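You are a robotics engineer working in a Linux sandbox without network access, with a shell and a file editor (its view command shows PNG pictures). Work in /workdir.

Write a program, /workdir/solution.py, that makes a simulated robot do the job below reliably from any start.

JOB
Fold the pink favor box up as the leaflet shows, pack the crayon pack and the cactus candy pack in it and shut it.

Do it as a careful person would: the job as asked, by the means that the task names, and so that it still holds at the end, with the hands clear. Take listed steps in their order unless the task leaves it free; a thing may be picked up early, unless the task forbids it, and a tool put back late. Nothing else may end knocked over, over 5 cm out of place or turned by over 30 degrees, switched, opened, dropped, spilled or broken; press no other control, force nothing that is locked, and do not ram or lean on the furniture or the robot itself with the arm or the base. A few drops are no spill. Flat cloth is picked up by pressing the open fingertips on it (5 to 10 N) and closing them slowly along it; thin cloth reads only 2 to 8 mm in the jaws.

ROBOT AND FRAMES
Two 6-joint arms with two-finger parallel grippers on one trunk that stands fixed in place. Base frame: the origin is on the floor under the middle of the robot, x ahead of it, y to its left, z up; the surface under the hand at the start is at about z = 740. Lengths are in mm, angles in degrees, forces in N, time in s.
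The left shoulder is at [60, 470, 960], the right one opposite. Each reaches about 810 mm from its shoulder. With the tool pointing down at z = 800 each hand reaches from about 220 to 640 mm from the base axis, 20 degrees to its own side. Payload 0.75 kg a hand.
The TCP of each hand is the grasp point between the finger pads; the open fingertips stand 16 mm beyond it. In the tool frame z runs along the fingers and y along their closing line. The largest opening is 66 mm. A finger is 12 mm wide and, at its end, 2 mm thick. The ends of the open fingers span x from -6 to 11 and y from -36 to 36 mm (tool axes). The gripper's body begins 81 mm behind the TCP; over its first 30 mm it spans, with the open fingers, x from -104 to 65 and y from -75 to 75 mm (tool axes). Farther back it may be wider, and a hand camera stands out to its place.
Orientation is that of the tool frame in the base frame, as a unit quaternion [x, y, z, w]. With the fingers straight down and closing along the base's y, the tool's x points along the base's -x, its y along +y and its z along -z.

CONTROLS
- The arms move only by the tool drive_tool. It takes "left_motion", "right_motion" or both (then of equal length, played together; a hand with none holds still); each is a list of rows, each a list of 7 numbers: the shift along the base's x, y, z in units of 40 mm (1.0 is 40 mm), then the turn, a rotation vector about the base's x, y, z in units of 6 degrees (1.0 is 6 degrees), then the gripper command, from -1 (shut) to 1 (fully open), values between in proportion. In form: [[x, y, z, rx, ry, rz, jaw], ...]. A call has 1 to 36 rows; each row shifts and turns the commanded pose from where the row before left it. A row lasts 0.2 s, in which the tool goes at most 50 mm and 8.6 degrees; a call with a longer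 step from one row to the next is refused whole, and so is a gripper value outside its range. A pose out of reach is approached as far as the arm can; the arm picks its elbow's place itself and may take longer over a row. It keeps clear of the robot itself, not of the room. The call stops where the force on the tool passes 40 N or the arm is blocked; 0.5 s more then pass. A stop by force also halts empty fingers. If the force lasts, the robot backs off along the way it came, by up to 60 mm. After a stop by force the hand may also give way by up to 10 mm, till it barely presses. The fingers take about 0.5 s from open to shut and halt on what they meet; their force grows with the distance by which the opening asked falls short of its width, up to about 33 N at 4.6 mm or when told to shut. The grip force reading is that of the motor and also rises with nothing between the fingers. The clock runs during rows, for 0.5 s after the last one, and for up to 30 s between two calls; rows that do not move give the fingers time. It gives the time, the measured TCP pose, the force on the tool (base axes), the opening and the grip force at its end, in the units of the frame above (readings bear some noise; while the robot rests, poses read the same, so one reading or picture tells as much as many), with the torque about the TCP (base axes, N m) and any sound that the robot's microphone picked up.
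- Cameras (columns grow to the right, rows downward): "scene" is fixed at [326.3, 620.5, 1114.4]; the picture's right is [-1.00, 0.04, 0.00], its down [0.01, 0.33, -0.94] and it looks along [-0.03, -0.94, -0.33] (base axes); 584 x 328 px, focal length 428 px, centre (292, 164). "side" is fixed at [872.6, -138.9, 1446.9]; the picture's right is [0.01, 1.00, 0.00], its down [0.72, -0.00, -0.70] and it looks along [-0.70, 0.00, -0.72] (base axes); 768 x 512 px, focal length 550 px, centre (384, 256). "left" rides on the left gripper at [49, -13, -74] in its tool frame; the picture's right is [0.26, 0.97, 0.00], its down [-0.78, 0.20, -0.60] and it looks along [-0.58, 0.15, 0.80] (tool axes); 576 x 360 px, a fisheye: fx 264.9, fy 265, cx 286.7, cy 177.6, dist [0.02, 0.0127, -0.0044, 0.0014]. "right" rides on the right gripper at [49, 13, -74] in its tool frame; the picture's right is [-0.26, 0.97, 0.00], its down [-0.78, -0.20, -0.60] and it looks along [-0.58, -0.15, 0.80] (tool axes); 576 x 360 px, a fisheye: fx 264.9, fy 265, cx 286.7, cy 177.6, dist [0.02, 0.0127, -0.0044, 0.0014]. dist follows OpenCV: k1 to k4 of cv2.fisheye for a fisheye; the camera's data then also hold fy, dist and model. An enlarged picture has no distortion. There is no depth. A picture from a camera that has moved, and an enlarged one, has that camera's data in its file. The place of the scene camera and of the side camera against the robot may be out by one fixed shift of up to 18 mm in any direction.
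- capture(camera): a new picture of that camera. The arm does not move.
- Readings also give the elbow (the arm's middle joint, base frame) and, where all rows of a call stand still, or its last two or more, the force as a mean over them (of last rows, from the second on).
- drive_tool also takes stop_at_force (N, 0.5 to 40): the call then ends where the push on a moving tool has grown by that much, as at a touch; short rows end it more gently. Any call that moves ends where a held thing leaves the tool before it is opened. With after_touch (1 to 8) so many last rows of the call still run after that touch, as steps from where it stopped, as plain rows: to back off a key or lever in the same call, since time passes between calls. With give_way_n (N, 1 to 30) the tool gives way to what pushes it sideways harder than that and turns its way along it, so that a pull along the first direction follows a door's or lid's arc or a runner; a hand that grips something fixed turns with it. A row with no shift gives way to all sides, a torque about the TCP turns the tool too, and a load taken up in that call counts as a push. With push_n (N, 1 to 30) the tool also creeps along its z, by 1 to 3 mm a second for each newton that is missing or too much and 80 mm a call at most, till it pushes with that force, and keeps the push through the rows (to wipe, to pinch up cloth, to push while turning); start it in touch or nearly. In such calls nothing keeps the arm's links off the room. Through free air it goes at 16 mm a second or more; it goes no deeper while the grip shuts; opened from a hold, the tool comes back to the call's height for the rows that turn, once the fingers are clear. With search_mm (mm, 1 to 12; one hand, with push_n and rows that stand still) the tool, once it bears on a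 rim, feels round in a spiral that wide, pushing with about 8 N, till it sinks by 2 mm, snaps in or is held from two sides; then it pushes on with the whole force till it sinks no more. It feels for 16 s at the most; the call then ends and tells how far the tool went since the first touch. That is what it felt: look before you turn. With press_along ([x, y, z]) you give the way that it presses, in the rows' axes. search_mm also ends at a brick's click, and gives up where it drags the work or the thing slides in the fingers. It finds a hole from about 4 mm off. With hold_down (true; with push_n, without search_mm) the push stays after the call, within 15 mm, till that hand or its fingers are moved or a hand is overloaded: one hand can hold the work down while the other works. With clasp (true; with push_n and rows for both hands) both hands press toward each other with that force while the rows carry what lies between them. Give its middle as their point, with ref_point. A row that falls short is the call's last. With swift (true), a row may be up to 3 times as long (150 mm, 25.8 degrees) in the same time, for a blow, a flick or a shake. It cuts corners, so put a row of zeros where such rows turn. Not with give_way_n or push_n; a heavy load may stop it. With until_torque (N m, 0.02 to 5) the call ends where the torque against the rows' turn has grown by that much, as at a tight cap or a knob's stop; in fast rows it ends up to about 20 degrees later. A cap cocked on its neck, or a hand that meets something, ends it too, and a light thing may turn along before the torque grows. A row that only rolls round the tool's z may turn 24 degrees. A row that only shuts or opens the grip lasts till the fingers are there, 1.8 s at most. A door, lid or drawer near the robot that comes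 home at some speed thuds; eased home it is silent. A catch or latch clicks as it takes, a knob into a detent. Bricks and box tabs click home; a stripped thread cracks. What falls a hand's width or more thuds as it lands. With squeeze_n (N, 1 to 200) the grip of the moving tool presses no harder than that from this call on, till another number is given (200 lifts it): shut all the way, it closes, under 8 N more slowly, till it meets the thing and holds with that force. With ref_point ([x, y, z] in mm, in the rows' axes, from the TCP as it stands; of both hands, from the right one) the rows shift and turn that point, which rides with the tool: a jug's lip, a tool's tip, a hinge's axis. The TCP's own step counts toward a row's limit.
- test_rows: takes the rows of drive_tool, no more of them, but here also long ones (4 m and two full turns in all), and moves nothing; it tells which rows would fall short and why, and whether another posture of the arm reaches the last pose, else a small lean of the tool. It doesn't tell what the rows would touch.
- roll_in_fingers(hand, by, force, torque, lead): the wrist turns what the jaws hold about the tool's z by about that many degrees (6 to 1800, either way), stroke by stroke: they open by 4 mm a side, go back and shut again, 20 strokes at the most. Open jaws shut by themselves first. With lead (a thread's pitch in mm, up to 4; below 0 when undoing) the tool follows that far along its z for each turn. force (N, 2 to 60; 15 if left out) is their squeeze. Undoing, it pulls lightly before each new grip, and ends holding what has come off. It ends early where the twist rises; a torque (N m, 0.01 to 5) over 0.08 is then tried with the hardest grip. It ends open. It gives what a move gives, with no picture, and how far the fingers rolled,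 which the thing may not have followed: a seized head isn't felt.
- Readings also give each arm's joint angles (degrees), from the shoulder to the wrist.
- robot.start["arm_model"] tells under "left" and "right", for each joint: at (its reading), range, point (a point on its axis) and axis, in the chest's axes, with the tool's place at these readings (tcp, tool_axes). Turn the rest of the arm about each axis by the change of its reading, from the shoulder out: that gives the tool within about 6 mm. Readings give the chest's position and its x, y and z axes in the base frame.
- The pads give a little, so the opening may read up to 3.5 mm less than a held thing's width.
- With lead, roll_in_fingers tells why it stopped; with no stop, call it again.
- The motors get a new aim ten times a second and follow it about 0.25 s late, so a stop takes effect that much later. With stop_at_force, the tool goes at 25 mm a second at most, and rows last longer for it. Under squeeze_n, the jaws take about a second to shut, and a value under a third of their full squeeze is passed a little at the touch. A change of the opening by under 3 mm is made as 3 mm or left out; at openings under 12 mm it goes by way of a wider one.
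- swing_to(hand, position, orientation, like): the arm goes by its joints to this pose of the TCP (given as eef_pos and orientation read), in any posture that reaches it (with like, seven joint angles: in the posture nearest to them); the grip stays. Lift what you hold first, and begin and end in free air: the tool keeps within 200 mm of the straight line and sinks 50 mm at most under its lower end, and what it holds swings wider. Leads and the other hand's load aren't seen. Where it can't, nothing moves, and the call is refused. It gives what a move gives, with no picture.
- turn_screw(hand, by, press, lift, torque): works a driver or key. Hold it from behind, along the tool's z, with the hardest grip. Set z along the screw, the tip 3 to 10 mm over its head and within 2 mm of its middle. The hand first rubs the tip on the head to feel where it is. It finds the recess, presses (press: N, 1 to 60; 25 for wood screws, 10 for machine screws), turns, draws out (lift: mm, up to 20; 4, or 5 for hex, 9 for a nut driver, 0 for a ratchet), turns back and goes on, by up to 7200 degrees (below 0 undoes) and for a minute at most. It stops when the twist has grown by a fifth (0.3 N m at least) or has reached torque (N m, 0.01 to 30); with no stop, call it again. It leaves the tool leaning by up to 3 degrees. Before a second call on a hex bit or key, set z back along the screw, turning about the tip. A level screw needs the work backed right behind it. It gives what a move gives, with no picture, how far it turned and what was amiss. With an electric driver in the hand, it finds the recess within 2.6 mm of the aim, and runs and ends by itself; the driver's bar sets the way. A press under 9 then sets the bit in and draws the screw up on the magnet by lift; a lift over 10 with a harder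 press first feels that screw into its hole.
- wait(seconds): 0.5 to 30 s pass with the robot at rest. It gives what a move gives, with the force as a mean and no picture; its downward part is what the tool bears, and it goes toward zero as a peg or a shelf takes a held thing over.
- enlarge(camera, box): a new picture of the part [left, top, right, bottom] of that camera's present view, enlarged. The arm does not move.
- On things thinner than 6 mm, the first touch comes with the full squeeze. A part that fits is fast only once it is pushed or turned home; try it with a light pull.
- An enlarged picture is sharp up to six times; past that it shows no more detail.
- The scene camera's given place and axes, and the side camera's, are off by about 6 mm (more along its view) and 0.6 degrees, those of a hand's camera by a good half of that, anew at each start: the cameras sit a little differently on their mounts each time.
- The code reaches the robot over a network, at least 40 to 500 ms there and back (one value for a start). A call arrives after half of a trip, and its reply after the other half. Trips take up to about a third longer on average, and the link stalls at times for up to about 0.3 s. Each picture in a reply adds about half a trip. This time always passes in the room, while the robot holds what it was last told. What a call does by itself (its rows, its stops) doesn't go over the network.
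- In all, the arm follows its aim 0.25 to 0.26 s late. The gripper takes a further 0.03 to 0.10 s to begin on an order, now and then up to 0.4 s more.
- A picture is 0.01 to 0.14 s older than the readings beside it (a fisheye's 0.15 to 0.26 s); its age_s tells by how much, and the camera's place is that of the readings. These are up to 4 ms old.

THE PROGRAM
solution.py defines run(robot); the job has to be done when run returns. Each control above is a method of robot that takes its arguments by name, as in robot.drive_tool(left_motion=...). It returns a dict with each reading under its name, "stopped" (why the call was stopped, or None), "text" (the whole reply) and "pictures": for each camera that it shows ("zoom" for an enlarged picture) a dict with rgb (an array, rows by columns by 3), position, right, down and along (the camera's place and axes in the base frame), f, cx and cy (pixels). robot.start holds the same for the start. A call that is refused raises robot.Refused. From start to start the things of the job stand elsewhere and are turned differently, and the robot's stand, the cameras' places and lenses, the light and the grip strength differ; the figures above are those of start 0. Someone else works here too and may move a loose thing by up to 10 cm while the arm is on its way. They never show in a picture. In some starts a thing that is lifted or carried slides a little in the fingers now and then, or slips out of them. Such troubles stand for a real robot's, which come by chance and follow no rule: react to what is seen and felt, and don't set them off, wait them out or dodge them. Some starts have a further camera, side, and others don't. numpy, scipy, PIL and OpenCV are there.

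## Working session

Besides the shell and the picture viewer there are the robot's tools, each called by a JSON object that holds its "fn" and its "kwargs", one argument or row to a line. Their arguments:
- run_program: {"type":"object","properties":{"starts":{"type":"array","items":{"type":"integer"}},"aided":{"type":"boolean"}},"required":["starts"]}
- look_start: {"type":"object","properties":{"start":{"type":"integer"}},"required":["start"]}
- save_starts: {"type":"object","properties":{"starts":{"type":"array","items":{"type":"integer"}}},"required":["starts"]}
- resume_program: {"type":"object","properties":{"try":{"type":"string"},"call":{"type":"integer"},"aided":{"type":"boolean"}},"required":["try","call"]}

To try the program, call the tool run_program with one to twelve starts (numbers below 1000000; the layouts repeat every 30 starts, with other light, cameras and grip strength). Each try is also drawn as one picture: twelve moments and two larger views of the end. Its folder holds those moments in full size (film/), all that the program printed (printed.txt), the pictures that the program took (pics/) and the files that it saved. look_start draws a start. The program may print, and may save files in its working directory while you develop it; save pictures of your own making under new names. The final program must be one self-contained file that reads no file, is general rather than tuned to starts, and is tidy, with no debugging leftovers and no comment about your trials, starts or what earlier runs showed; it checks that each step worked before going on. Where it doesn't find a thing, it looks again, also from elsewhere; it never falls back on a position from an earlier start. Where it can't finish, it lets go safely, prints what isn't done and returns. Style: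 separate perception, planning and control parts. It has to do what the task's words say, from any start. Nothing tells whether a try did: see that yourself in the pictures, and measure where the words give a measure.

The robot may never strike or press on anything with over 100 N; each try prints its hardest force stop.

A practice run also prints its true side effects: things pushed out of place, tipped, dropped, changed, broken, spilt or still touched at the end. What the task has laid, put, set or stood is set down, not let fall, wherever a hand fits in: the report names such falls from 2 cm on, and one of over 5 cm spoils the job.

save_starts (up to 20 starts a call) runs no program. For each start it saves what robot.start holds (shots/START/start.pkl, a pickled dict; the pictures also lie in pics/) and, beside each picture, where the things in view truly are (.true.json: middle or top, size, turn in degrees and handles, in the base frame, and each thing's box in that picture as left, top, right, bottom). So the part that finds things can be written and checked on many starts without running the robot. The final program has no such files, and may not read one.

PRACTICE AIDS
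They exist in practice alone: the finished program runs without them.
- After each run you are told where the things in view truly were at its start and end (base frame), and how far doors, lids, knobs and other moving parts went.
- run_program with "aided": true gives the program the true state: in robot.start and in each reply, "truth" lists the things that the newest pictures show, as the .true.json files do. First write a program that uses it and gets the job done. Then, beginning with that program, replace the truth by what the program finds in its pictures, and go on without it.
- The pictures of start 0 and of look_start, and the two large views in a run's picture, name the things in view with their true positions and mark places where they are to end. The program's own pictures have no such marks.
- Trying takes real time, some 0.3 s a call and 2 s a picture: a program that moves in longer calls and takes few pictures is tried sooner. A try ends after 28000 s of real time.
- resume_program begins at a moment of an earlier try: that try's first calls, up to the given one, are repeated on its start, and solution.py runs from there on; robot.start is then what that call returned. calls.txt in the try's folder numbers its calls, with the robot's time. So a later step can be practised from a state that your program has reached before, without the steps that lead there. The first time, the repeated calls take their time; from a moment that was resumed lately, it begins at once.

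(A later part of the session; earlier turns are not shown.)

{"fn": "run_program", "kwargs": {
  "starts": [4806,4807,4808,4809,4810,4811,4812,4813,4814,4815,4816,4817]
}}

```text
start 4806: the program ran to its end; ended at 661 s after 387 calls; force stops 0; side effects: none; picture: runs/110_start4806/film.png
truly, at the start (base frame, mm): pink favor box middle [281.0, -145.0, 741.0], turned -76.0 degrees; crayon pack middle [309.0, 192.0, 749.0], turned 128.0 degrees; pink favor box inside top [285.0, -144.0, 743.0], turned -76.0 degrees; cactus candy pack middle [394.0, -356.0, 750.0], turned -167.0 degrees; pink favor box left back ear middle [335.0, -19.0, 741.0], turned to 0.0 degrees (shut 90.0, open 0.0); pink favor box left lid wing middle [421.0, -11.0, 741.0], turned to 0.0 degrees (shut 90.0, open 0.0); pink favor box left wall top middle [246.0, -2.0, 741.0], turned to 0.0 degrees (shut 90.0, open 0.0); pink favor box left outer wall middle [254.0, -32.0, 741.0], turned to -0.0 degrees (shut 90.0, open 0.0); pink favor box left inner wall middle [239.0, 27.0, 741.0], turned to 0.0 degrees (shut 90.0, open 0.0); pink favor box back wall middle [363.0, -125.0, 741.0], turned to -0.0 degrees (shut 90.0, open 0.0); pink favor box right wall top middle [316.0, -288.0, 741.0], turned to 0.0 degrees (shut 90.0, open 0.0); pink favor box right inner wall middle [323.0, -317.0, 741.0], turned to 0.0 degrees (shut 90.0, open 0.0); pink favor box right outer wall middle [309.0, -258.0, 741.0], turned to -0.0 degrees (shut 90.0, open 0.0); pink favor box lid middle [443.0, -105.0, 741.0], turned to -0.0 degrees (shut 90.0, open 0.0); pink favor box right back ear middle [388.0, -232.0, 741.0], turned to 0.0 degrees (shut 90.0, open 0.0); pink favor box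 right front ear middle [227.0, -271.0, 741.0], turned to -0.0 degrees (shut 90.0, open 0.0)
truly, at the end (base frame, mm): pink favor box middle [386.0, 1.0, 741.0], turned -86.0 degrees; crayon pack middle [387.0, 37.0, 752.0], turned -176.0 degrees; pink favor box inside top [390.0, 2.0, 743.0], turned -86.0 degrees; cactus candy pack middle [388.0, -26.0, 753.0], turned 4.0 degrees; pink favor box left wall top middle [381.0, 87.0, 796.0], turned to 91.8 degrees (shut 90.0, open 0.0); pink favor box right wall top middle [391.0, -84.0, 796.0], turned to 93.6 degrees (shut 90.0, open 0.0); pink favor box left outer wall middle [381.0, 90.0, 769.0], turned to 89.5 degrees (shut 90.0, open 0.0); pink favor box right outer wall middle [392.0, -87.0, 769.0], turned to 89.5 degrees (shut 90.0, open 0.0); pink favor box right front ear middle [359.0, -85.0, 768.0], turned to 89.5 degrees (shut 90.0, open 0.0); pink favor box left inner wall middle [381.0, 83.0, 769.0], turned to 87.4 degrees (shut 90.0, open 0.0); pink favor box right inner wall middle [391.0, -80.0, 769.0], turned to 85.7 degrees (shut 90.0, open 0.0); pink favor box left back ear middle [412.0, 88.0, 767.0], turned to 89.5 degrees (shut 90.0, open 0.0); pink favor box left front ear middle [349.0, 84.0, 768.0], turned to 89.5 degrees (shut 90.0, open 0.0); pink favor box left lid wing middle [382.0, 74.0, 775.0], turned to 103.3 degrees (shut 90.0, open 0.0); pink favor box right lid wing middle [391.0, -71.0, 775.0], turned to 103.3 degrees (shut 90.0, open 0.0); pink favor box right back ear middle [422.0, -82.0, 767.0], turned to 89.5 degrees (shut 90.0, open 0.0)
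truly, parts that move: pink favor box left back ear turns from 90 (shut) to 0 (open) degrees: 0 at the start, 0 to 172 on the way, 89.5 at the end; pink favor box left lid wing turns from 90 (shut) to 0 (open) degrees: 0 at the start, 0 to 172 on the way, 103.3 at the end; pink favor box left wall top turns from 90 (shut) to 0 (open) degrees: 0 at the start, 0 to 98 on the way, 91.8 at the end; pink favor box left outer wall turns from 90 (shut) to 0 (open) degrees: -0 at the start, -0 to 90.5 on the way, 89.5 at the end; pink favor box left inner wall turns from 90 (shut) to 0 (open) degrees: 0 at the start, 0 to 111.3 on the way, 87.4 at the end; pink favor box back wall turns from 90 (shut) to 0 (open) degrees: -0 at the start, -0 to 95.7 on the way, 91.3 at the end; pink favor box right wall top turns from 90 (shut) to 0 (open) degrees: 0 at the start, 0 to 98.2 on the way, 93.6 at the end; pink favor box right inner wall turns from 90 (shut) to 0 (open) degrees: 0 at the start, -0.1 to 110.9 on the way, 85.7 at the end

start 4807: the program ran to its end; ended at 670 s after 415 calls; force stops 0; side effects: none; picture: runs/110_start4807/film.png
truly, at the start (base frame, mm): pink favor box middle [261.0, -60.0, 741.0], turned -64.0 degrees; crayon pack middle [303.0, 301.0, 749.0], turned 75.0 degrees; pink favor box inside top [264.0, -59.0, 743.0], turned -64.0 degrees; cactus candy pack middle [294.0, -336.0, 750.0], turned 73.0 degrees; pink favor box left lid wing middle [369.0, 100.0, 741.0], turned to 0.0 degrees (shut 90.0, open 0.0); pink favor box left back ear middle [287.0, 74.0, 741.0], turned to 0.0 degrees (shut 90.0, open 0.0); pink favor box lid middle [411.0, 12.0, 741.0], turned to -0.0 degrees (shut 90.0, open 0.0); pink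 favor box back wall middle [336.0, -24.0, 741.0], turned to -0.0 degrees (shut 90.0, open 0.0); pink favor box left outer wall middle [210.0, 44.0, 741.0], turned to -0.0 degrees (shut 90.0, open 0.0); pink favor box left wall top middle [197.0, 72.0, 741.0], turned to 0.0 degrees (shut 90.0, open 0.0); pink favor box tuck flap middle [481.0, 46.0, 741.0], turned to -0.0 degrees (shut 90.0, open 0.0); pink favor box left inner wall middle [183.0, 99.0, 741.0], turned to 0.0 degrees (shut 90.0, open 0.0); pink favor box right inner wall middle [338.0, -220.0, 741.0], turned to 0.0 degrees (shut 90.0, open 0.0); pink favor box right wall top middle [325.0, -193.0, 741.0], turned to 0.0 degrees (shut 90.0, open 0.0); pink favor box right outer wall middle [311.0, -165.0, 741.0], turned to -0.0 degrees (shut 90.0, open 0.0); pink favor box right back ear middle [383.0, -123.0, 741.0], turned to 0.0 degrees (shut 90.0, open 0.0)
truly, at the end (base frame, mm): pink favor box middle [386.0, 1.0, 741.0], turned -88.0 degrees; crayon pack middle [389.0, 35.0, 752.0], turned 2.0 degrees; pink favor box inside top [390.0, 1.0, 743.0], turned -88.0 degrees; cactus candy pack middle [387.0, -29.0, 753.0], turned 2.0 degrees; pink favor box left wall top middle [383.0, 86.0, 797.0], turned to 89.7 degrees (shut 90.0, open 0.0); pink favor box right wall top middle [389.0, -84.0, 796.0], turned to 93.6 degrees (shut 90.0, open 0.0); pink favor box left outer wall middle [383.0, 90.0, 769.0], turned to 89.5 degrees (shut 90.0, open 0.0); pink favor box right outer wall middle [389.0, -87.0, 769.0], turned to 89.5 degrees (shut 90.0, open 0.0); pink favor box right front ear middle [357.0, -85.0, 768.0], turned to 89.5 degrees (shut 90.0, open 0.0); pink favor box left inner wall middle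 [383.0, 82.0, 770.0], turned to 89.6 degrees (shut 90.0, open 0.0); pink favor box right inner wall middle [389.0, -80.0, 769.0], turned to 85.7 degrees (shut 90.0, open 0.0); pink favor box left back ear middle [414.0, 87.0, 767.0], turned to 89.5 degrees (shut 90.0, open 0.0); pink favor box left lid wing middle [383.0, 73.0, 775.0], turned to 103.3 degrees (shut 90.0, open 0.0); pink favor box right lid wing middle [388.0, -71.0, 775.0], turned to 103.3 degrees (shut 90.0, open 0.0); pink favor box right back ear middle [420.0, -83.0, 767.0], turned to 89.5 degrees (shut 90.0, open 0.0); pink favor box lid middle [386.0, 1.0, 794.0], turned to 91.2 degrees (shut 90.0, open 0.0)
truly, parts that move: pink favor box left lid wing turns from 90 (shut) to 0 (open) degrees: 0 at the start, 0 to 172 on the way, 103.3 at the end; pink favor box left back ear turns from 90 (shut) to 0 (open) degrees: 0 at the start, 0 to 172 on the way, 89.5 at the end; pink favor box lid turns from 90 (shut) to 0 (open) degrees: -0 at the start, -3.2 to 91.2 on the way, 91.2 at the end; pink favor box back wall turns from 90 (shut) to 0 (open) degrees: -0 at the start, -0 to 93.5 on the way, 91.3 at the end; pink favor box left outer wall turns from 90 (shut) to 0 (open) degrees: -0 at the start, -0 to 90.7 on the way, 89.5 at the end; pink favor box left wall top turns from 90 (shut) to 0 (open) degrees: 0 at the start, 0 to 97.6 on the way, 89.7 at the end; pink favor box tuck flap turns from 90 (shut) to 0 (open) degrees: -0 at the start, -1.1 to 116.5 on the way, 88.3 at the end; pink favor box left inner wall turns from 90 (shut) to 0 (open) degrees: 0 at the start, 0 to 110.4 on the way, 89.6 at the end

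start 4808: the program ran to its end; ended at 753 s after 435 calls; force stops 0; side effects: none; picture: runs/110_start4808/film.png
truly, at the start (base frame, mm): pink favor box middle [369.0, 68.0, 741.0], turned -102.0 degrees; crayon pack middle [511.0, 283.0, 749.0], turned 101.0 degrees; pink favor box inside top [373.0, 67.0, 743.0], turned -102.0 degrees; cactus candy pack middle [537.0, -167.0, 750.0], turned 69.0 degrees; pink favor box left inner wall middle [405.0, 242.0, 741.0], turned to 0.0 degrees (shut 90.0, open 0.0); pink favor box left wall top middle [399.0, 212.0, 741.0], turned to 0.0 degrees (shut 90.0, open 0.0); pink favor box left outer wall middle [392.0, 182.0, 741.0], turned to -0.0 degrees (shut 90.0, open 0.0); pink favor box right inner wall middle [333.0, -105.0, 741.0], turned to 0.0 degrees (shut 90.0, open 0.0); pink favor box right wall top middle [339.0, -76.0, 741.0], turned to 0.0 degrees (shut 90.0, open 0.0); pink favor box right front ear middle [265.0, -22.0, 741.0], turned to -0.0 degrees (shut 90.0, open 0.0); pink favor box right outer wall middle [345.0, -45.0, 741.0], turned to -0.0 degrees (shut 90.0, open 0.0); pink favor box left back ear middle [472.0, 159.0, 741.0], turned to 0.0 degrees (shut 90.0, open 0.0); pink favor box left front ear middle [310.0, 193.0, 741.0], turned to -0.0 degrees (shut 90.0, open 0.0); pink favor box right back ear middle [427.0, -56.0, 741.0], turned to 0.0 degrees (shut 90.0, open 0.0); pink favor box front wall middle [287.0, 85.0, 741.0], turned to 0.0 degrees (shut 90.0, open 0.0); pink favor box left lid wing middle [553.0, 129.0, 741.0], turned to 0.0 degrees (shut 90.0, open 0.0)
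truly, at the end (base frame, mm): pink favor box middle [376.0, -11.0, 741.0], turned -91.0 degrees; crayon pack middle [379.0, 21.0, 752.0], turned -2.0 degrees; pink favor box inside top [380.0, -11.0, 743.0], turned -91.0 degrees; cactus candy pack middle [375.0, -40.0, 753.0], turned -2.0 degrees; pink favor box left wall top middle [377.0, 75.0, 796.0], turned to 92.0 degrees (shut 90.0, open 0.0); pink favor box right wall top middle [374.0, -96.0, 796.0], turned to 93.5 degrees (shut 90.0, open 0.0); pink favor box left outer wall middle [377.0, 78.0, 769.0], turned to 89.5 degrees (shut 90.0, open 0.0); pink favor box right outer wall middle [374.0, -99.0, 769.0], turned to 89.5 degrees (shut 90.0, open 0.0); pink favor box left front ear middle [345.0, 75.0, 768.0], turned to 89.5 degrees (shut 90.0, open 0.0); pink favor box left inner wall middle [377.0, 71.0, 769.0], turned to 87.3 degrees (shut 90.0, open 0.0); pink favor box right front ear middle [342.0, -95.0, 768.0], turned to 89.5 degrees (shut 90.0, open 0.0); pink favor box right inner wall middle [374.0, -92.0, 769.0], turned to 85.7 degrees (shut 90.0, open 0.0); pink favor box left lid wing middle [377.0, 62.0, 775.0], turned to 103.3 degrees (shut 90.0, open 0.0); pink favor box left back ear middle [408.0, 74.0, 767.0], turned to 89.5 degrees (shut 90.0, open 0.0); pink favor box right lid wing middle [375.0, -83.0, 775.0], turned to 103.3 degrees (shut 90.0, open 0.0); pink favor box right back ear middle [406.0, -96.0, 767.0], turned to 89.5 degrees (shut 90.0, open 0.0)
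truly, parts that move: pink favor box left inner wall turns from 90 (shut) to 0 (open) degrees: 0 at the start, 0 to 110.2 on the way, 87.3 at the end; pink favor box left wall top turns from 90 (shut) to 0 (open) degrees: 0 at the start, 0 to 98.7 on the way, 92 at the end; pink favor box left outer wall turns from 90 (shut) to 0 (open) degrees: -0 at the start, -0 to 90.5 on the way, 89.5 at the end; pink favor box right inner wall turns from 90 (shut) to 0 (open) degrees: 0 at the start, 0 to 110.8 on the way, 85.7 at the end; pink favor box right wall top turns from 90 (shut) to 0 (open) degrees: 0 at the start, 0 to 98.7 on the way, 93.5 at the end; pink favor box right front ear turns from 90 (shut) to 0 (open) degrees: -0 at the start, -41.5 to 172 on the way, 89.5 at the end; pink favor box right outer wall turns from 90 (shut) to 0 (open) degrees: -0 at the start, -0 to 90.8 on the way, 89.5 at the end; pink favor box left back ear turns from 90 (shut) to 0 (open) degrees: 0 at the start, 0 to 172 on the way, 89.5 at the end

start 4809: the program ran to its end; ended at 639 s after 383 calls; force stops 0; side effects: none; picture: runs/110_start4809/film.png
truly, at the start (base frame, mm): pink favor box middle [350.0, -109.0, 741.0], turned -88.0 degrees; crayon pack middle [504.0, 360.0, 749.0], turned 153.0 degrees; pink favor box inside top [354.0, -109.0, 743.0], turned -88.0 degrees; cactus candy pack middle [386.0, -477.0, 750.0], turned 114.0 degrees; pink favor box left wall top middle [346.0, 38.0, 741.0], turned to 0.0 degrees (shut 90.0, open 0.0); pink favor box left inner wall middle [345.0, 68.0, 741.0], turned to 0.0 degrees (shut 90.0, open 0.0); pink favor box left outer wall middle [347.0, 7.0, 741.0], turned to -0.0 degrees (shut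 90.0, open 0.0); pink favor box left back ear middle [429.0, 3.0, 741.0], turned to 0.0 degrees (shut 90.0, open 0.0); pink favor box left front ear middle [264.0, -2.0, 741.0], turned to -0.0 degrees (shut 90.0, open 0.0); pink favor box back wall middle [434.0, -106.0, 741.0], turned to -0.0 degrees (shut 90.0, open 0.0); pink favor box left lid wing middle [515.0, -7.0, 741.0], turned to 0.0 degrees (shut 90.0, open 0.0); pink favor box front wall middle [267.0, -112.0, 741.0], turned to 0.0 degrees (shut 90.0, open 0.0); pink favor box right wall top middle [355.0, -256.0, 741.0], turned to 0.0 degrees (shut 90.0, open 0.0); pink favor box right outer wall middle [354.0, -225.0, 741.0], turned to -0.0 degrees (shut 90.0, open 0.0); pink favor box right inner wall middle [356.0, -286.0, 741.0], turned to 0.0 degrees (shut 90.0, open 0.0); pink favor box right front ear middle [271.0, -221.0, 741.0], turned to -0.0 degrees (shut 90.0, open 0.0)
truly, at the end (base frame, mm): pink favor box middle [380.0, -4.0, 741.0], turned -84.0 degrees; crayon pack middle [379.0, 29.0, 752.0], turned -175.0 degrees; pink favor box inside top [384.0, -3.0, 743.0], turned -84.0 degrees; cactus candy pack middle [385.0, -33.0, 753.0], turned -175.0 degrees; pink favor box left wall top middle [372.0, 81.0, 796.0], turned to 92.2 degrees (shut 90.0, open 0.0); pink favor box right wall top middle [388.0, -88.0, 796.0], turned to 93.6 degrees (shut 90.0, open 0.0); pink favor box left outer wall middle [371.0, 84.0, 769.0], turned to 89.5 degrees (shut 90.0, open 0.0); pink favor box right front ear middle [356.0, -92.0, 768.0], turned to 89.5 degrees (shut 90.0, open 0.0); pink favor box right outer wall middle [389.0, -92.0, 769.0], turned to 89.5 degrees (shut 90.0, open 0.0); pink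 favor box left inner wall middle [372.0, 77.0, 769.0], turned to 87.0 degrees (shut 90.0, open 0.0); pink favor box left back ear middle [403.0, 84.0, 767.0], turned to 89.5 degrees (shut 90.0, open 0.0); pink favor box right inner wall middle [388.0, -85.0, 769.0], turned to 85.6 degrees (shut 90.0, open 0.0); pink favor box left front ear middle [340.0, 78.0, 768.0], turned to 89.5 degrees (shut 90.0, open 0.0); pink favor box left lid wing middle [373.0, 68.0, 775.0], turned to 103.3 degrees (shut 90.0, open 0.0); pink favor box right lid wing middle [387.0, -76.0, 775.0], turned to 103.3 degrees (shut 90.0, open 0.0); pink favor box right back ear middle [419.0, -85.0, 767.0], turned to 89.5 degrees (shut 90.0, open 0.0)
truly, parts that move: pink favor box left wall top turns from 90 (shut) to 0 (open) degrees: 0 at the start, 0 to 98.2 on the way, 92.2 at the end; pink favor box left inner wall turns from 90 (shut) to 0 (open) degrees: 0 at the start, 0 to 110.1 on the way, 87 at the end; pink favor box left outer wall turns from 90 (shut) to 0 (open) degrees: -0 at the start, -0 to 90.5 on the way, 89.5 at the end; pink favor box left back ear turns from 90 (shut) to 0 (open) degrees: 0 at the start, 0 to 172 on the way, 89.5 at the end; pink favor box left front ear turns from 90 (shut) to 0 (open) degrees: -0 at the start, -41.1 to 172 on the way, 89.5 at the end; pink favor box back wall turns from 90 (shut) to 0 (open) degrees: -0 at the start, -0 to 92.1 on the way, 91.2 at the end; pink favor box left lid wing turns from 90 (shut) to 0 (open) degrees: 0 at the start, 0 to 172 on the way, 103.3 at the end; pink favor box front wall turns from 90 (shut) to 0 (open) degrees: 0 at the start, 0 to 150 on the way, 89.2 at the end

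start 4810: the program ran to its end; ended at 805 s after 396 calls; force stops 0; side effects: none; picture: runs/110_start4810/film.png
truly, at the start (base frame, mm): pink favor box middle [332.0, -176.0, 741.0], turned -100.0 degrees; crayon pack middle [406.0, 276.0, 749.0], turned -173.0 degrees; pink favor box inside top [336.0, -177.0, 743.0], turned -100.0 degrees; cactus candy pack middle [527.0, -366.0, 750.0], turned 71.0 degrees; pink favor box right inner wall middle [300.0, -351.0, 741.0], turned to 0.0 degrees (shut 90.0, open 0.0); pink favor box right wall top middle [306.0, -321.0, 741.0], turned to 0.0 degrees (shut 90.0, open 0.0); pink favor box right back ear middle [394.0, -299.0, 741.0], turned to 0.0 degrees (shut 90.0, open 0.0); pink favor box right outer wall middle [311.0, -291.0, 741.0], turned to -0.0 degrees (shut 90.0, open 0.0); pink favor box left inner wall middle [364.0, -2.0, 741.0], turned to 0.0 degrees (shut 90.0, open 0.0); pink favor box left wall top middle [358.0, -32.0, 741.0], turned to 0.0 degrees (shut 90.0, open 0.0); pink favor box left outer wall middle [353.0, -62.0, 741.0], turned to -0.0 degrees (shut 90.0, open 0.0); pink favor box right lid wing middle [480.0, -302.0, 741.0], turned to 0.0 degrees (shut 90.0, open 0.0); pink favor box left front ear middle [270.0, -54.0, 741.0], turned to -0.0 degrees (shut 90.0, open 0.0); pink favor box right front ear middle [231.0, -270.0, 741.0], turned to -0.0 degrees (shut 90.0, open 0.0); pink favor box left back ear middle [433.0, -83.0, 741.0], turned to 0.0 degrees (shut 90.0, open 0.0); pink favor box back wall middle [415.0, -192.0, 741.0], turned to -0.0 degrees (shut 90.0, open 0.0)
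truly, at the end (base frame, mm): pink favor box middle [378.0, -4.0, 741.0], turned -89.0 degrees; crayon pack middle [380.0, 31.0, 752.0], turned -179.0 degrees; pink favor box inside top [382.0, -4.0, 743.0], turned -89.0 degrees; cactus candy pack middle [379.0, -34.0, 753.0], turned -180.0 degrees; pink favor box left wall top middle [377.0, 81.0, 796.0], turned to 92.4 degrees (shut 90.0, open 0.0); pink favor box right wall top middle [379.0, -89.0, 796.0], turned to 93.5 degrees (shut 90.0, open 0.0); pink favor box left outer wall middle [377.0, 84.0, 769.0], turned to 89.5 degrees (shut 90.0, open 0.0); pink favor box right outer wall middle [379.0, -93.0, 769.0], turned to 89.5 degrees (shut 90.0, open 0.0); pink favor box right front ear middle [347.0, -90.0, 768.0], turned to 89.5 degrees (shut 90.0, open 0.0); pink favor box left front ear middle [345.0, 81.0, 768.0], turned to 89.5 degrees (shut 90.0, open 0.0); pink favor box left inner wall middle [377.0, 77.0, 769.0], turned to 86.8 degrees (shut 90.0, open 0.0); pink favor box right inner wall middle [379.0, -86.0, 769.0], turned to 85.7 degrees (shut 90.0, open 0.0); pink favor box left back ear middle [408.0, 81.0, 767.0], turned to 89.5 degrees (shut 90.0, open 0.0); pink favor box left lid wing middle [377.0, 68.0, 775.0], turned to 103.3 degrees (shut 90.0, open 0.0); pink favor box right lid wing middle [379.0, -76.0, 775.0], turned to 103.3 degrees (shut 90.0, open 0.0); pink favor box right back ear middle [410.0, -89.0, 767.0], turned to 89.5 degrees (shut 90.0, open 0.0)
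truly, parts that move: pink favor box right inner wall turns from 90 (shut) to 0 (open) degrees: 0 at the start, 0 to 109.5 on the way, 85.7 at the end; pink favor box right wall top turns from 90 (shut) to 0 (open) degrees: 0 at the start, 0 to 98.6 on the way, 93.5 at the end; pink favor box right back ear turns from 90 (shut) to 0 (open) degrees: 0 at the start, 0 to 172 on the way, 89.5 at the end; pink favor box right outer wall turns from 90 (shut) to 0 (open) degrees: -0 at the start, -0 to 90.8 on the way, 89.5 at the end; pink favor box left inner wall turns from 90 (shut) to 0 (open) degrees: 0 at the start, 0 to 109.3 on the way, 86.8 at the end; pink favor box left wall top turns from 90 (shut) to 0 (open) degrees: 0 at the start, 0 to 98.2 on the way, 92.4 at the end; pink favor box left outer wall turns from 90 (shut) to 0 (open) degrees: -0 at the start, -0 to 90.5 on the way, 89.5 at the end; pink favor box right lid wing turns from 90 (shut) to 0 (open) degrees: 0 at the start, 0 to 172 on the way, 103.3 at the end

start 4811: the program ran to its end; ended at 773 s after 407 calls; force stops 0; side effects: none; picture: runs/110_start4811/film.png
truly, at the start (base frame, mm): pink favor box middle [290.0, -46.0, 741.0], turned -67.0 degrees; crayon pack middle [391.0, 306.0, 749.0], turned -129.0 degrees; pink favor box inside top [293.0, -45.0, 743.0], turned -67.0 degrees; cactus candy pack middle [458.0, -387.0, 750.0], turned 70.0 degrees; pink favor box left outer wall middle [244.0, 60.0, 741.0], turned to -0.0 degrees (shut 90.0, open 0.0); pink favor box left wall top middle [232.0, 89.0, 741.0], turned to 0.0 degrees (shut 90.0, open 0.0); pink favor box left back ear middle [322.0, 87.0, 741.0], turned to 0.0 degrees (shut 90.0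, open 0.0); pink favor box left inner wall middle [220.0, 117.0, 741.0], turned to 0.0 degrees (shut 90.0, open 0.0); pink favor box left front ear middle [170.0, 22.0, 741.0], turned to -0.0 degrees (shut 90.0, open 0.0); pink favor box right inner wall middle [360.0, -209.0, 741.0], turned to 0.0 degrees (shut 90.0, open 0.0); pink favor box back wall middle [367.0, -13.0, 741.0], turned to -0.0 degrees (shut 90.0, open 0.0); pink favor box left lid wing middle [405.0, 109.0, 741.0], turned to 0.0 degrees (shut 90.0, open 0.0); pink favor box right wall top middle [348.0, -181.0, 741.0], turned to 0.0 degrees (shut 90.0, open 0.0); pink favor box right outer wall middle [335.0, -153.0, 741.0], turned to -0.0 degrees (shut 90.0, open 0.0); pink favor box right front ear middle [257.0, -180.0, 741.0], turned to -0.0 degrees (shut 90.0, open 0.0); pink favor box front wall middle [213.0, -79.0, 741.0], turned to 0.0 degrees (shut 90.0, open 0.0)
truly, at the end (base frame, mm): pink favor box middle [389.0, 4.0, 741.0], turned -85.0 degrees; crayon pack middle [385.0, 37.0, 752.0], turned -174.0 degrees; pink favor box inside top [393.0, 4.0, 743.0], turned -85.0 degrees; cactus candy pack middle [388.0, -27.0, 753.0], turned -175.0 degrees; pink favor box left wall top middle [381.0, 89.0, 796.0], turned to 91.6 degrees (shut 90.0, open 0.0); pink favor box right wall top middle [397.0, -81.0, 796.0], turned to 93.6 degrees (shut 90.0, open 0.0); pink favor box left outer wall middle [380.0, 92.0, 769.0], turned to 89.5 degrees (shut 90.0, open 0.0); pink favor box right outer wall middle [397.0, -84.0, 769.0], turned to 89.5 degrees (shut 90.0, open 0.0); pink favor box right front ear middle [365.0, -84.0, 768.0], turned to 89.5 degrees (shut 90.0, open 0.0); pink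 favor box left inner wall middle [381.0, 85.0, 769.0], turned to 87.6 degrees (shut 90.0, open 0.0); pink favor box left back ear middle [412.0, 92.0, 767.0], turned to 89.5 degrees (shut 90.0, open 0.0); pink favor box right inner wall middle [396.0, -77.0, 769.0], turned to 85.6 degrees (shut 90.0, open 0.0); pink favor box left front ear middle [349.0, 86.0, 768.0], turned to 89.5 degrees (shut 90.0, open 0.0); pink favor box left lid wing middle [382.0, 76.0, 775.0], turned to 103.3 degrees (shut 90.0, open 0.0); pink favor box right lid wing middle [395.0, -68.0, 775.0], turned to 103.3 degrees (shut 90.0, open 0.0); pink favor box right back ear middle [428.0, -78.0, 767.0], turned to 89.5 degrees (shut 90.0, open 0.0)
truly, parts that move: pink favor box left outer wall turns from 90 (shut) to 0 (open) degrees: -0 at the start, -0 to 90.5 on the way, 89.5 at the end; pink favor box left wall top turns from 90 (shut) to 0 (open) degrees: 0 at the start, 0 to 98.1 on the way, 91.6 at the end; pink favor box left back ear turns from 90 (shut) to 0 (open) degrees: 0 at the start, 0 to 172 on the way, 89.5 at the end; pink favor box left inner wall turns from 90 (shut) to 0 (open) degrees: 0 at the start, 0 to 110.4 on the way, 87.6 at the end; pink favor box left front ear turns from 90 (shut) to 0 (open) degrees: -0 at the start, -32.7 to 172 on the way, 89.5 at the end; pink favor box right inner wall turns from 90 (shut) to 0 (open) degrees: 0 at the start, 0 to 107.1 on the way, 85.6 at the end; pink favor box back wall turns from 90 (shut) to 0 (open) degrees: -0 at the start, -0 to 95.6 on the way, 91.3 at the end; pink favor box left lid wing turns from 90 (shut) to 0 (open) degrees: 0 at the start, 0 to 172 on the way, 103.3 at the end

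start 4812: the program ran to its end; ended at 641 s after 393 calls; force stops 0; side effects: none; picture: runs/110_start4812/film.png
truly, at the start (base frame, mm): pink favor box middle [289.0, -124.0, 741.0], turned -95.0 degrees; crayon pack middle [339.0, 176.0, 749.0], turned 153.0 degrees; pink favor box inside top [293.0, -125.0, 743.0], turned -95.0 degrees; cactus candy pack middle [393.0, -337.0, 750.0], turned -49.0 degrees; pink favor box left outer wall middle [298.0, -9.0, 741.0], turned to -0.0 degrees (shut 90.0, open 0.0); pink favor box left wall top middle [300.0, 22.0, 741.0], turned to 0.0 degrees (shut 90.0, open 0.0); pink favor box left inner wall middle [303.0, 52.0, 741.0], turned to 0.0 degrees (shut 90.0, open 0.0); pink favor box left front ear middle [215.0, -8.0, 741.0], turned to -0.0 degrees (shut 90.0, open 0.0); pink favor box left back ear middle [380.0, -22.0, 741.0], turned to 0.0 degrees (shut 90.0, open 0.0); pink favor box front wall middle [205.0, -118.0, 741.0], turned to 0.0 degrees (shut 90.0, open 0.0); pink favor box back wall middle [373.0, -131.0, 741.0], turned to -0.0 degrees (shut 90.0, open 0.0); pink favor box left lid wing middle [464.0, -41.0, 741.0], turned to 0.0 degrees (shut 90.0, open 0.0); pink favor box right inner wall middle [275.0, -301.0, 741.0], turned to 0.0 degrees (shut 90.0, open 0.0); pink favor box right back ear middle [362.0, -240.0, 741.0], turned to 0.0 degrees (shut 90.0, open 0.0); pink favor box right wall top middle [277.0, -271.0, 741.0], turned to 0.0 degrees (shut 90.0, open 0.0); pink favor box lid middle [455.0, -138.0, 741.0], turned to -0.0 degrees (shut 90.0, open 0.0)
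truly, at the end (base frame, mm): pink favor box middle [374.0, 0.0, 741.0], turned -90.0 degrees; crayon pack middle [375.0, 31.0, 752.0], turned 179.0 degrees; pink favor box inside top [378.0, 0.0, 743.0], turned -90.0 degrees; cactus candy pack middle [380.0, -30.0, 753.0], turned -1.0 degrees; pink favor box left wall top middle [374.0, 85.0, 796.0], turned to 92.4 degrees (shut 90.0, open 0.0); pink favor box right wall top middle [374.0, -85.0, 796.0], turned to 93.5 degrees (shut 90.0, open 0.0); pink favor box left outer wall middle [374.0, 89.0, 769.0], turned to 89.5 degrees (shut 90.0, open 0.0); pink favor box right outer wall middle [374.0, -88.0, 769.0], turned to 89.5 degrees (shut 90.0, open 0.0); pink favor box left front ear middle [342.0, 85.0, 768.0], turned to 89.5 degrees (shut 90.0, open 0.0); pink favor box left inner wall middle [374.0, 81.0, 769.0], turned to 86.8 degrees (shut 90.0, open 0.0); pink favor box right front ear middle [342.0, -85.0, 768.0], turned to 89.5 degrees (shut 90.0, open 0.0); pink favor box right inner wall middle [374.0, -81.0, 769.0], turned to 85.7 degrees (shut 90.0, open 0.0); pink favor box left lid wing middle [374.0, 72.0, 775.0], turned to 103.3 degrees (shut 90.0, open 0.0); pink favor box right lid wing middle [374.0, -72.0, 775.0], turned to 103.3 degrees (shut 90.0, open 0.0); pink favor box left back ear middle [405.0, 85.0, 767.0], turned to 89.5 degrees (shut 90.0, open 0.0); pink favor box lid middle [374.0, 0.0, 794.0], turned to 91.3 degrees (shut 90.0, open 0.0)
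truly, parts that move: pink favor box left outer wall turns from 90 (shut) to 0 (open) degrees: -0 at the start, -0 to 90.5 on the way, 89.5 at the end; pink favor box left wall top turns from 90 (shut) to 0 (open) degrees: 0 at the start, 0 to 98.1 on the way, 92.4 at the end; pink favor box left inner wall turns from 90 (shut) to 0 (open) degrees: 0 at the start, 0 to 109.5 on the way, 86.8 at the end; pink favor box left front ear turns from 90 (shut) to 0 (open) degrees: -0 at the start, -29.6 to 172 on the way, 89.5 at the end; pink favor box left back ear turns from 90 (shut) to 0 (open) degrees: 0 at the start, 0 to 172 on the way, 89.5 at the end; pink favor box front wall turns from 90 (shut) to 0 (open) degrees: 0 at the start, 0 to 147.3 on the way, 89.3 at the end; pink favor box back wall turns from 90 (shut) to 0 (open) degrees: -0 at the start, -0 to 95.4 on the way, 91.2 at the end; pink favor box left lid wing turns from 90 (shut) to 0 (open) degrees: 0 at the start, 0 to 172 on the way, 103.3 at the end

start 4813: the program ran to its end; ended at 807 s after 407 calls; force stops 0; side effects: none; picture: runs/110_start4813/film.png
truly, at the start (base frame, mm): pink favor box middle [367.0, -9.0, 741.0], turned -90.0 degrees; crayon pack middle [596.0, 360.0, 749.0], turned -68.0 degrees; pink favor box inside top [371.0, -9.0, 743.0], turned -90.0 degrees; cactus candy pack middle [293.0, -302.0, 750.0], turned -113.0 degrees; pink favor box right wall top middle [368.0, -156.0, 741.0], turned to 0.0 degrees (shut 90.0, open 0.0); pink favor box right outer wall middle [368.0, -125.0, 741.0], turned to -0.0 degrees (shut 90.0, open 0.0); pink favor box right inner wall middle [368.0, -186.0, 741.0], turned to 0.0 degrees (shut 90.0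, open 0.0); pink favor box right back ear middle [451.0, -118.0, 741.0], turned to 0.0 degrees (shut 90.0, open 0.0); pink favor box right front ear middle [285.0, -119.0, 741.0], turned to -0.0 degrees (shut 90.0, open 0.0); pink favor box right lid wing middle [535.0, -105.0, 741.0], turned to 0.0 degrees (shut 90.0, open 0.0); pink favor box back wall middle [452.0, -8.0, 741.0], turned to -0.0 degrees (shut 90.0, open 0.0); pink favor box front wall middle [284.0, -9.0, 741.0], turned to 0.0 degrees (shut 90.0, open 0.0); pink favor box left wall top middle [367.0, 138.0, 741.0], turned to 0.0 degrees (shut 90.0, open 0.0); pink favor box left outer wall middle [367.0, 107.0, 741.0], turned to -0.0 degrees (shut 90.0, open 0.0); pink favor box left inner wall middle [366.0, 169.0, 741.0], turned to 0.0 degrees (shut 90.0, open 0.0); pink favor box left front ear middle [284.0, 101.0, 741.0], turned to -0.0 degrees (shut 90.0, open 0.0)
truly, at the end (base frame, mm): pink favor box middle [377.0, -7.0, 741.0], turned -90.0 degrees; crayon pack middle [379.0, 24.0, 752.0], turned 178.0 degrees; pink favor box inside top [381.0, -7.0, 743.0], turned -90.0 degrees; cactus candy pack middle [379.0, -38.0, 753.0], turned 180.0 degrees; pink favor box left wall top middle [377.0, 78.0, 796.0], turned to 92.4 degrees (shut 90.0, open 0.0); pink favor box right wall top middle [376.0, -92.0, 796.0], turned to 93.6 degrees (shut 90.0, open 0.0); pink favor box left outer wall middle [377.0, 82.0, 769.0], turned to 89.5 degrees (shut 90.0, open 0.0); pink favor box right outer wall middle [376.0, -96.0, 769.0], turned to 89.5 degrees (shut 90.0, open 0.0); pink favor box left inner wall middle [377.0, 74.0, 769.0], turned to 86.8 degrees (shut 90.0, open 0.0); pink favor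 box left front ear middle [345.0, 78.0, 768.0], turned to 89.5 degrees (shut 90.0, open 0.0); pink favor box right front ear middle [344.0, -92.0, 768.0], turned to 89.5 degrees (shut 90.0, open 0.0); pink favor box right inner wall middle [376.0, -88.0, 769.0], turned to 85.7 degrees (shut 90.0, open 0.0); pink favor box left back ear middle [408.0, 78.0, 767.0], turned to 89.5 degrees (shut 90.0, open 0.0); pink favor box left lid wing middle [377.0, 65.0, 775.0], turned to 103.3 degrees (shut 90.0, open 0.0); pink favor box right lid wing middle [376.0, -79.0, 775.0], turned to 103.3 degrees (shut 90.0, open 0.0); pink favor box right back ear middle [407.0, -92.0, 767.0], turned to 89.5 degrees (shut 90.0, open 0.0)
truly, parts that move: pink favor box right wall top turns from 90 (shut) to 0 (open) degrees: 0 at the start, 0 to 98.7 on the way, 93.6 at the end; pink favor box right outer wall turns from 90 (shut) to 0 (open) degrees: -0 at the start, -0 to 90.8 on the way, 89.5 at the end; pink favor box right inner wall turns from 90 (shut) to 0 (open) degrees: 0 at the start, -0.1 to 109 on the way, 85.7 at the end; pink favor box right back ear turns from 90 (shut) to 0 (open) degrees: 0 at the start, 0 to 172 on the way, 89.5 at the end; pink favor box right front ear turns from 90 (shut) to 0 (open) degrees: -0 at the start, -22.5 to 172 on the way, 89.5 at the end; pink favor box right lid wing turns from 90 (shut) to 0 (open) degrees: 0 at the start, 0 to 172 on the way, 103.3 at the end; pink favor box back wall turns from 90 (shut) to 0 (open) degrees: -0 at the start, -0 to 92.6 on the way, 91.4 at the end; pink favor box front wall turns from 90 (shut) to 0 (open) degrees: 0 at the start, 0 to 144.4 on the way, 89.2 at the end

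start 4814: the program ran to its end; ended at 685 s after 395 calls; force stops 0; side effects: none; picture: runs/110_start4814/film.png
truly, at the start (base frame, mm): pink favor box middle [350.0, -52.0, 741.0], turned -129.0 degrees; crayon pack middle [540.0, 237.0, 749.0], turned 146.0 degrees; pink favor box inside top [353.0, -55.0, 743.0], turned -129.0 degrees; cactus candy pack middle [335.0, -287.0, 750.0], turned 41.0 degrees; pink favor box left front ear middle [355.0, 85.0, 741.0], turned to -0.0 degrees (shut 90.0, open 0.0); pink favor box left outer wall middle [423.0, 38.0, 741.0], turned to -0.0 degrees (shut 90.0, open 0.0); pink favor box front wall middle [285.0, 0.0, 741.0], turned to 0.0 degrees (shut 90.0, open 0.0); pink favor box left wall top middle [442.0, 62.0, 741.0], turned to 0.0 degrees (shut 90.0, open 0.0); pink favor box left inner wall middle [461.0, 86.0, 741.0], turned to 0.0 degrees (shut 90.0, open 0.0); pink favor box left back ear middle [483.0, -19.0, 741.0], turned to 0.0 degrees (shut 90.0, open 0.0); pink favor box right back ear middle [346.0, -189.0, 741.0], turned to 0.0 degrees (shut 90.0, open 0.0); pink favor box right front ear middle [217.0, -86.0, 741.0], turned to -0.0 degrees (shut 90.0, open 0.0); pink favor box back wall middle [416.0, -105.0, 741.0], turned to -0.0 degrees (shut 90.0, open 0.0); pink favor box right lid wing middle [420.0, -233.0, 741.0], turned to 0.0 degrees (shut 90.0, open 0.0); pink favor box right wall top middle [258.0, -167.0, 741.0], turned to 0.0 degrees (shut 90.0, open 0.0); pink favor box right outer wall middle [277.0, -142.0, 741.0], turned to -0.0 degrees (shut 90.0, open 0.0)
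truly, at the end (base frame, mm): pink favor box middle [374.0, -2.0, 741.0], turned -90.0 degrees; crayon pack middle [376.0, 29.0, 752.0], turned 179.0 degrees; pink favor box inside top [378.0, -2.0, 743.0], turned -90.0 degrees; cactus candy pack middle [374.0, -32.0, 753.0], turned -1.0 degrees; pink favor box left wall top middle [374.0, 84.0, 796.0], turned to 91.9 degrees (shut 90.0, open 0.0); pink favor box right wall top middle [373.0, -87.0, 796.0], turned to 93.5 degrees (shut 90.0, open 0.0); pink favor box left outer wall middle [374.0, 87.0, 769.0], turned to 89.5 degrees (shut 90.0, open 0.0); pink favor box right outer wall middle [373.0, -90.0, 769.0], turned to 89.5 degrees (shut 90.0, open 0.0); pink favor box left front ear middle [342.0, 84.0, 768.0], turned to 89.5 degrees (shut 90.0, open 0.0); pink favor box left inner wall middle [374.0, 80.0, 769.0], turned to 87.3 degrees (shut 90.0, open 0.0); pink favor box right front ear middle [341.0, -86.0, 768.0], turned to 89.5 degrees (shut 90.0, open 0.0); pink favor box right inner wall middle [373.0, -83.0, 769.0], turned to 85.7 degrees (shut 90.0, open 0.0); pink favor box left lid wing middle [374.0, 71.0, 775.0], turned to 103.3 degrees (shut 90.0, open 0.0); pink favor box left back ear middle [405.0, 83.0, 767.0], turned to 89.5 degrees (shut 90.0, open 0.0); pink favor box right back ear middle [404.0, -87.0, 767.0], turned to 89.5 degrees (shut 90.0, open 0.0); pink favor box right lid wing middle [373.0, -74.0, 775.0], turned to 103.3 degrees (shut 90.0, open 0.0)
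truly, parts that move: pink favor box left front ear turns from 90 (shut) to 0 (open) degrees: -0 at the start, -43.4 to 172 on the way, 89.5 at the end; pink favor box left outer wall turns from 90 (shut) to 0 (open) degrees: -0 at the start, -0 to 90.5 on the way, 89.5 at the end; pink favor box front wall turns from 90 (shut) to 0 (open) degrees: 0 at the start, 0 to 150.6 on the way, 89.2 at the end; pink favor box left wall top turns from 90 (shut) to 0 (open) degrees: 0 at the start, 0 to 98.1 on the way, 91.9 at the end; pink favor box left inner wall turns from 90 (shut) to 0 (open) degrees: 0 at the start, 0 to 110.7 on the way, 87.3 at the end; pink favor box left back ear turns from 90 (shut) to 0 (open) degrees: 0 at the start, 0 to 172 on the way, 89.5 at the end; pink favor box right back ear turns from 90 (shut) to 0 (open) degrees: 0 at the start, 0 to 172 on the way, 89.5 at the end; pink favor box right front ear turns from 90 (shut) to 0 (open) degrees: -0 at the start, -43.4 to 172 on the way, 89.5 at the end

start 4815: the program ran to its end; ended at 785 s after 412 calls; force stops 0; side effects: none; picture: runs/110_start4815/film.png
truly, at the start (base frame, mm): pink favor box middle [387.0, 31.0, 741.0], turned -64.0 degrees; crayon pack middle [362.0, 348.0, 749.0], turned 52.0 degrees; pink favor box inside top [391.0, 33.0, 743.0], turned -64.0 degrees; cactus candy pack middle [468.0, -226.0, 750.0], turned 151.0 degrees; pink favor box left back ear middle [414.0, 165.0, 741.0], turned to 0.0 degrees (shut 90.0, open 0.0); pink favor box left wall top middle [324.0, 163.0, 741.0], turned to 0.0 degrees (shut 90.0, open 0.0); pink favor box left outer wall middle [337.0, 135.0, 741.0], turned to -0.0 degrees (shut 90.0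, open 0.0); pink favor box left inner wall middle [311.0, 191.0, 741.0], turned to 0.0 degrees (shut 90.0, open 0.0); pink favor box left lid wing middle [496.0, 191.0, 741.0], turned to 0.0 degrees (shut 90.0, open 0.0); pink favor box left front ear middle [265.0, 94.0, 741.0], turned to -0.0 degrees (shut 90.0, open 0.0); pink favor box back wall middle [463.0, 67.0, 741.0], turned to -0.0 degrees (shut 90.0, open 0.0); pink favor box front wall middle [312.0, -5.0, 741.0], turned to 0.0 degrees (shut 90.0, open 0.0); pink favor box right front ear middle [360.0, -104.0, 741.0], turned to -0.0 degrees (shut 90.0, open 0.0); pink favor box lid middle [537.0, 103.0, 741.0], turned to -0.0 degrees (shut 90.0, open 0.0); pink favor box right outer wall middle [437.0, -74.0, 741.0], turned to -0.0 degrees (shut 90.0, open 0.0); pink favor box right wall top middle [451.0, -102.0, 741.0], turned to 0.0 degrees (shut 90.0, open 0.0)
truly, at the end (base frame, mm): pink favor box middle [367.0, 3.0, 741.0], turned -90.0 degrees; crayon pack middle [369.0, 34.0, 752.0], turned 0.0 degrees; pink favor box inside top [371.0, 3.0, 743.0], turned -90.0 degrees; cactus candy pack middle [373.0, -29.0, 753.0], turned 179.0 degrees; pink favor box left wall top middle [367.0, 88.0, 796.0], turned to 92.1 degrees (shut 90.0, open 0.0); pink favor box right wall top middle [367.0, -82.0, 796.0], turned to 93.5 degrees (shut 90.0, open 0.0); pink favor box left outer wall middle [367.0, 92.0, 769.0], turned to 89.5 degrees (shut 90.0, open 0.0); pink favor box right outer wall middle [367.0, -85.0, 769.0], turned to 89.5 degrees (shut 90.0, open 0.0); pink favor box left front ear middle [335.0, 88.0, 768.0], turned to 89.5 degrees (shut 90.0, open 0.0); pink favor box left inner wall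 middle [367.0, 85.0, 769.0], turned to 87.1 degrees (shut 90.0, open 0.0); pink favor box right front ear middle [335.0, -82.0, 768.0], turned to 89.5 degrees (shut 90.0, open 0.0); pink favor box right inner wall middle [367.0, -78.0, 769.0], turned to 85.7 degrees (shut 90.0, open 0.0); pink favor box left lid wing middle [367.0, 76.0, 775.0], turned to 103.3 degrees (shut 90.0, open 0.0); pink favor box right back ear middle [398.0, -82.0, 767.0], turned to 89.5 degrees (shut 90.0, open 0.0); pink favor box right lid wing middle [367.0, -69.0, 775.0], turned to 103.3 degrees (shut 90.0, open 0.0); pink favor box left back ear middle [399.0, 88.0, 767.0], turned to 89.5 degrees (shut 90.0, open 0.0)
truly, parts that move: pink favor box left back ear turns from 90 (shut) to 0 (open) degrees: 0 at the start, 0 to 172 on the way, 89.5 at the end; pink favor box left wall top turns from 90 (shut) to 0 (open) degrees: 0 at the start, 0 to 97.9 on the way, 92.1 at the end; pink favor box left outer wall turns from 90 (shut) to 0 (open) degrees: -0 at the start, -0 to 90.6 on the way, 89.5 at the end; pink favor box left inner wall turns from 90 (shut) to 0 (open) degrees: 0 at the start, 0 to 110.2 on the way, 87.1 at the end; pink favor box left lid wing turns from 90 (shut) to 0 (open) degrees: 0 at the start, 0 to 172 on the way, 103.3 at the end; pink favor box left front ear turns from 90 (shut) to 0 (open) degrees: -0 at the start, -18.2 to 172 on the way, 89.5 at the end; pink favor box back wall turns from 90 (shut) to 0 (open) degrees: -0 at the start, -0 to 96.3 on the way, 91.2 at the end; pink favor box front wall turns from 90 (shut) to 0 (open) degrees: 0 at the start, 0 to 142.8 on the way, 89.2 at the end

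start 4816: the program ran to its end; ended at 761 s after 387 calls; force stops 0; side effects: none; picture: runs/110_start4816/film.png
truly, at the start (base frame, mm): pink favor box middle [329.0, 38.0, 741.0], turned -72.0 degrees; crayon pack middle [374.0, 352.0, 749.0], turned 144.0 degrees; pink favor box inside top [333.0, 39.0, 743.0], turned -72.0 degrees; cactus candy pack middle [377.0, -245.0, 750.0], turned 93.0 degrees; pink favor box right front ear middle [286.0, -92.0, 741.0], turned to -0.0 degrees (shut 90.0, open 0.0); pink favor box front wall middle [250.0, 11.0, 741.0], turned to 0.0 degrees (shut 90.0, open 0.0); pink favor box right outer wall middle [366.0, -72.0, 741.0], turned to -0.0 degrees (shut 90.0, open 0.0); pink favor box right wall top middle [376.0, -102.0, 741.0], turned to 0.0 degrees (shut 90.0, open 0.0); pink favor box left wall top middle [283.0, 177.0, 741.0], turned to 0.0 degrees (shut 90.0, open 0.0); pink favor box left outer wall middle [293.0, 148.0, 741.0], turned to -0.0 degrees (shut 90.0, open 0.0); pink favor box right inner wall middle [385.0, -130.0, 741.0], turned to 0.0 degrees (shut 90.0, open 0.0); pink favor box left inner wall middle [273.0, 206.0, 741.0], turned to 0.0 degrees (shut 90.0, open 0.0); pink favor box left back ear middle [373.0, 168.0, 741.0], turned to 0.0 degrees (shut 90.0, open 0.0); pink favor box left front ear middle [216.0, 116.0, 741.0], turned to -0.0 degrees (shut 90.0, open 0.0); pink favor box right back ear middle [443.0, -40.0, 741.0], turned to 0.0 degrees (shut 90.0, open 0.0); pink favor box back wall middle [409.0, 64.0, 741.0], turned to -0.0 degrees (shut 90.0, open 0.0)
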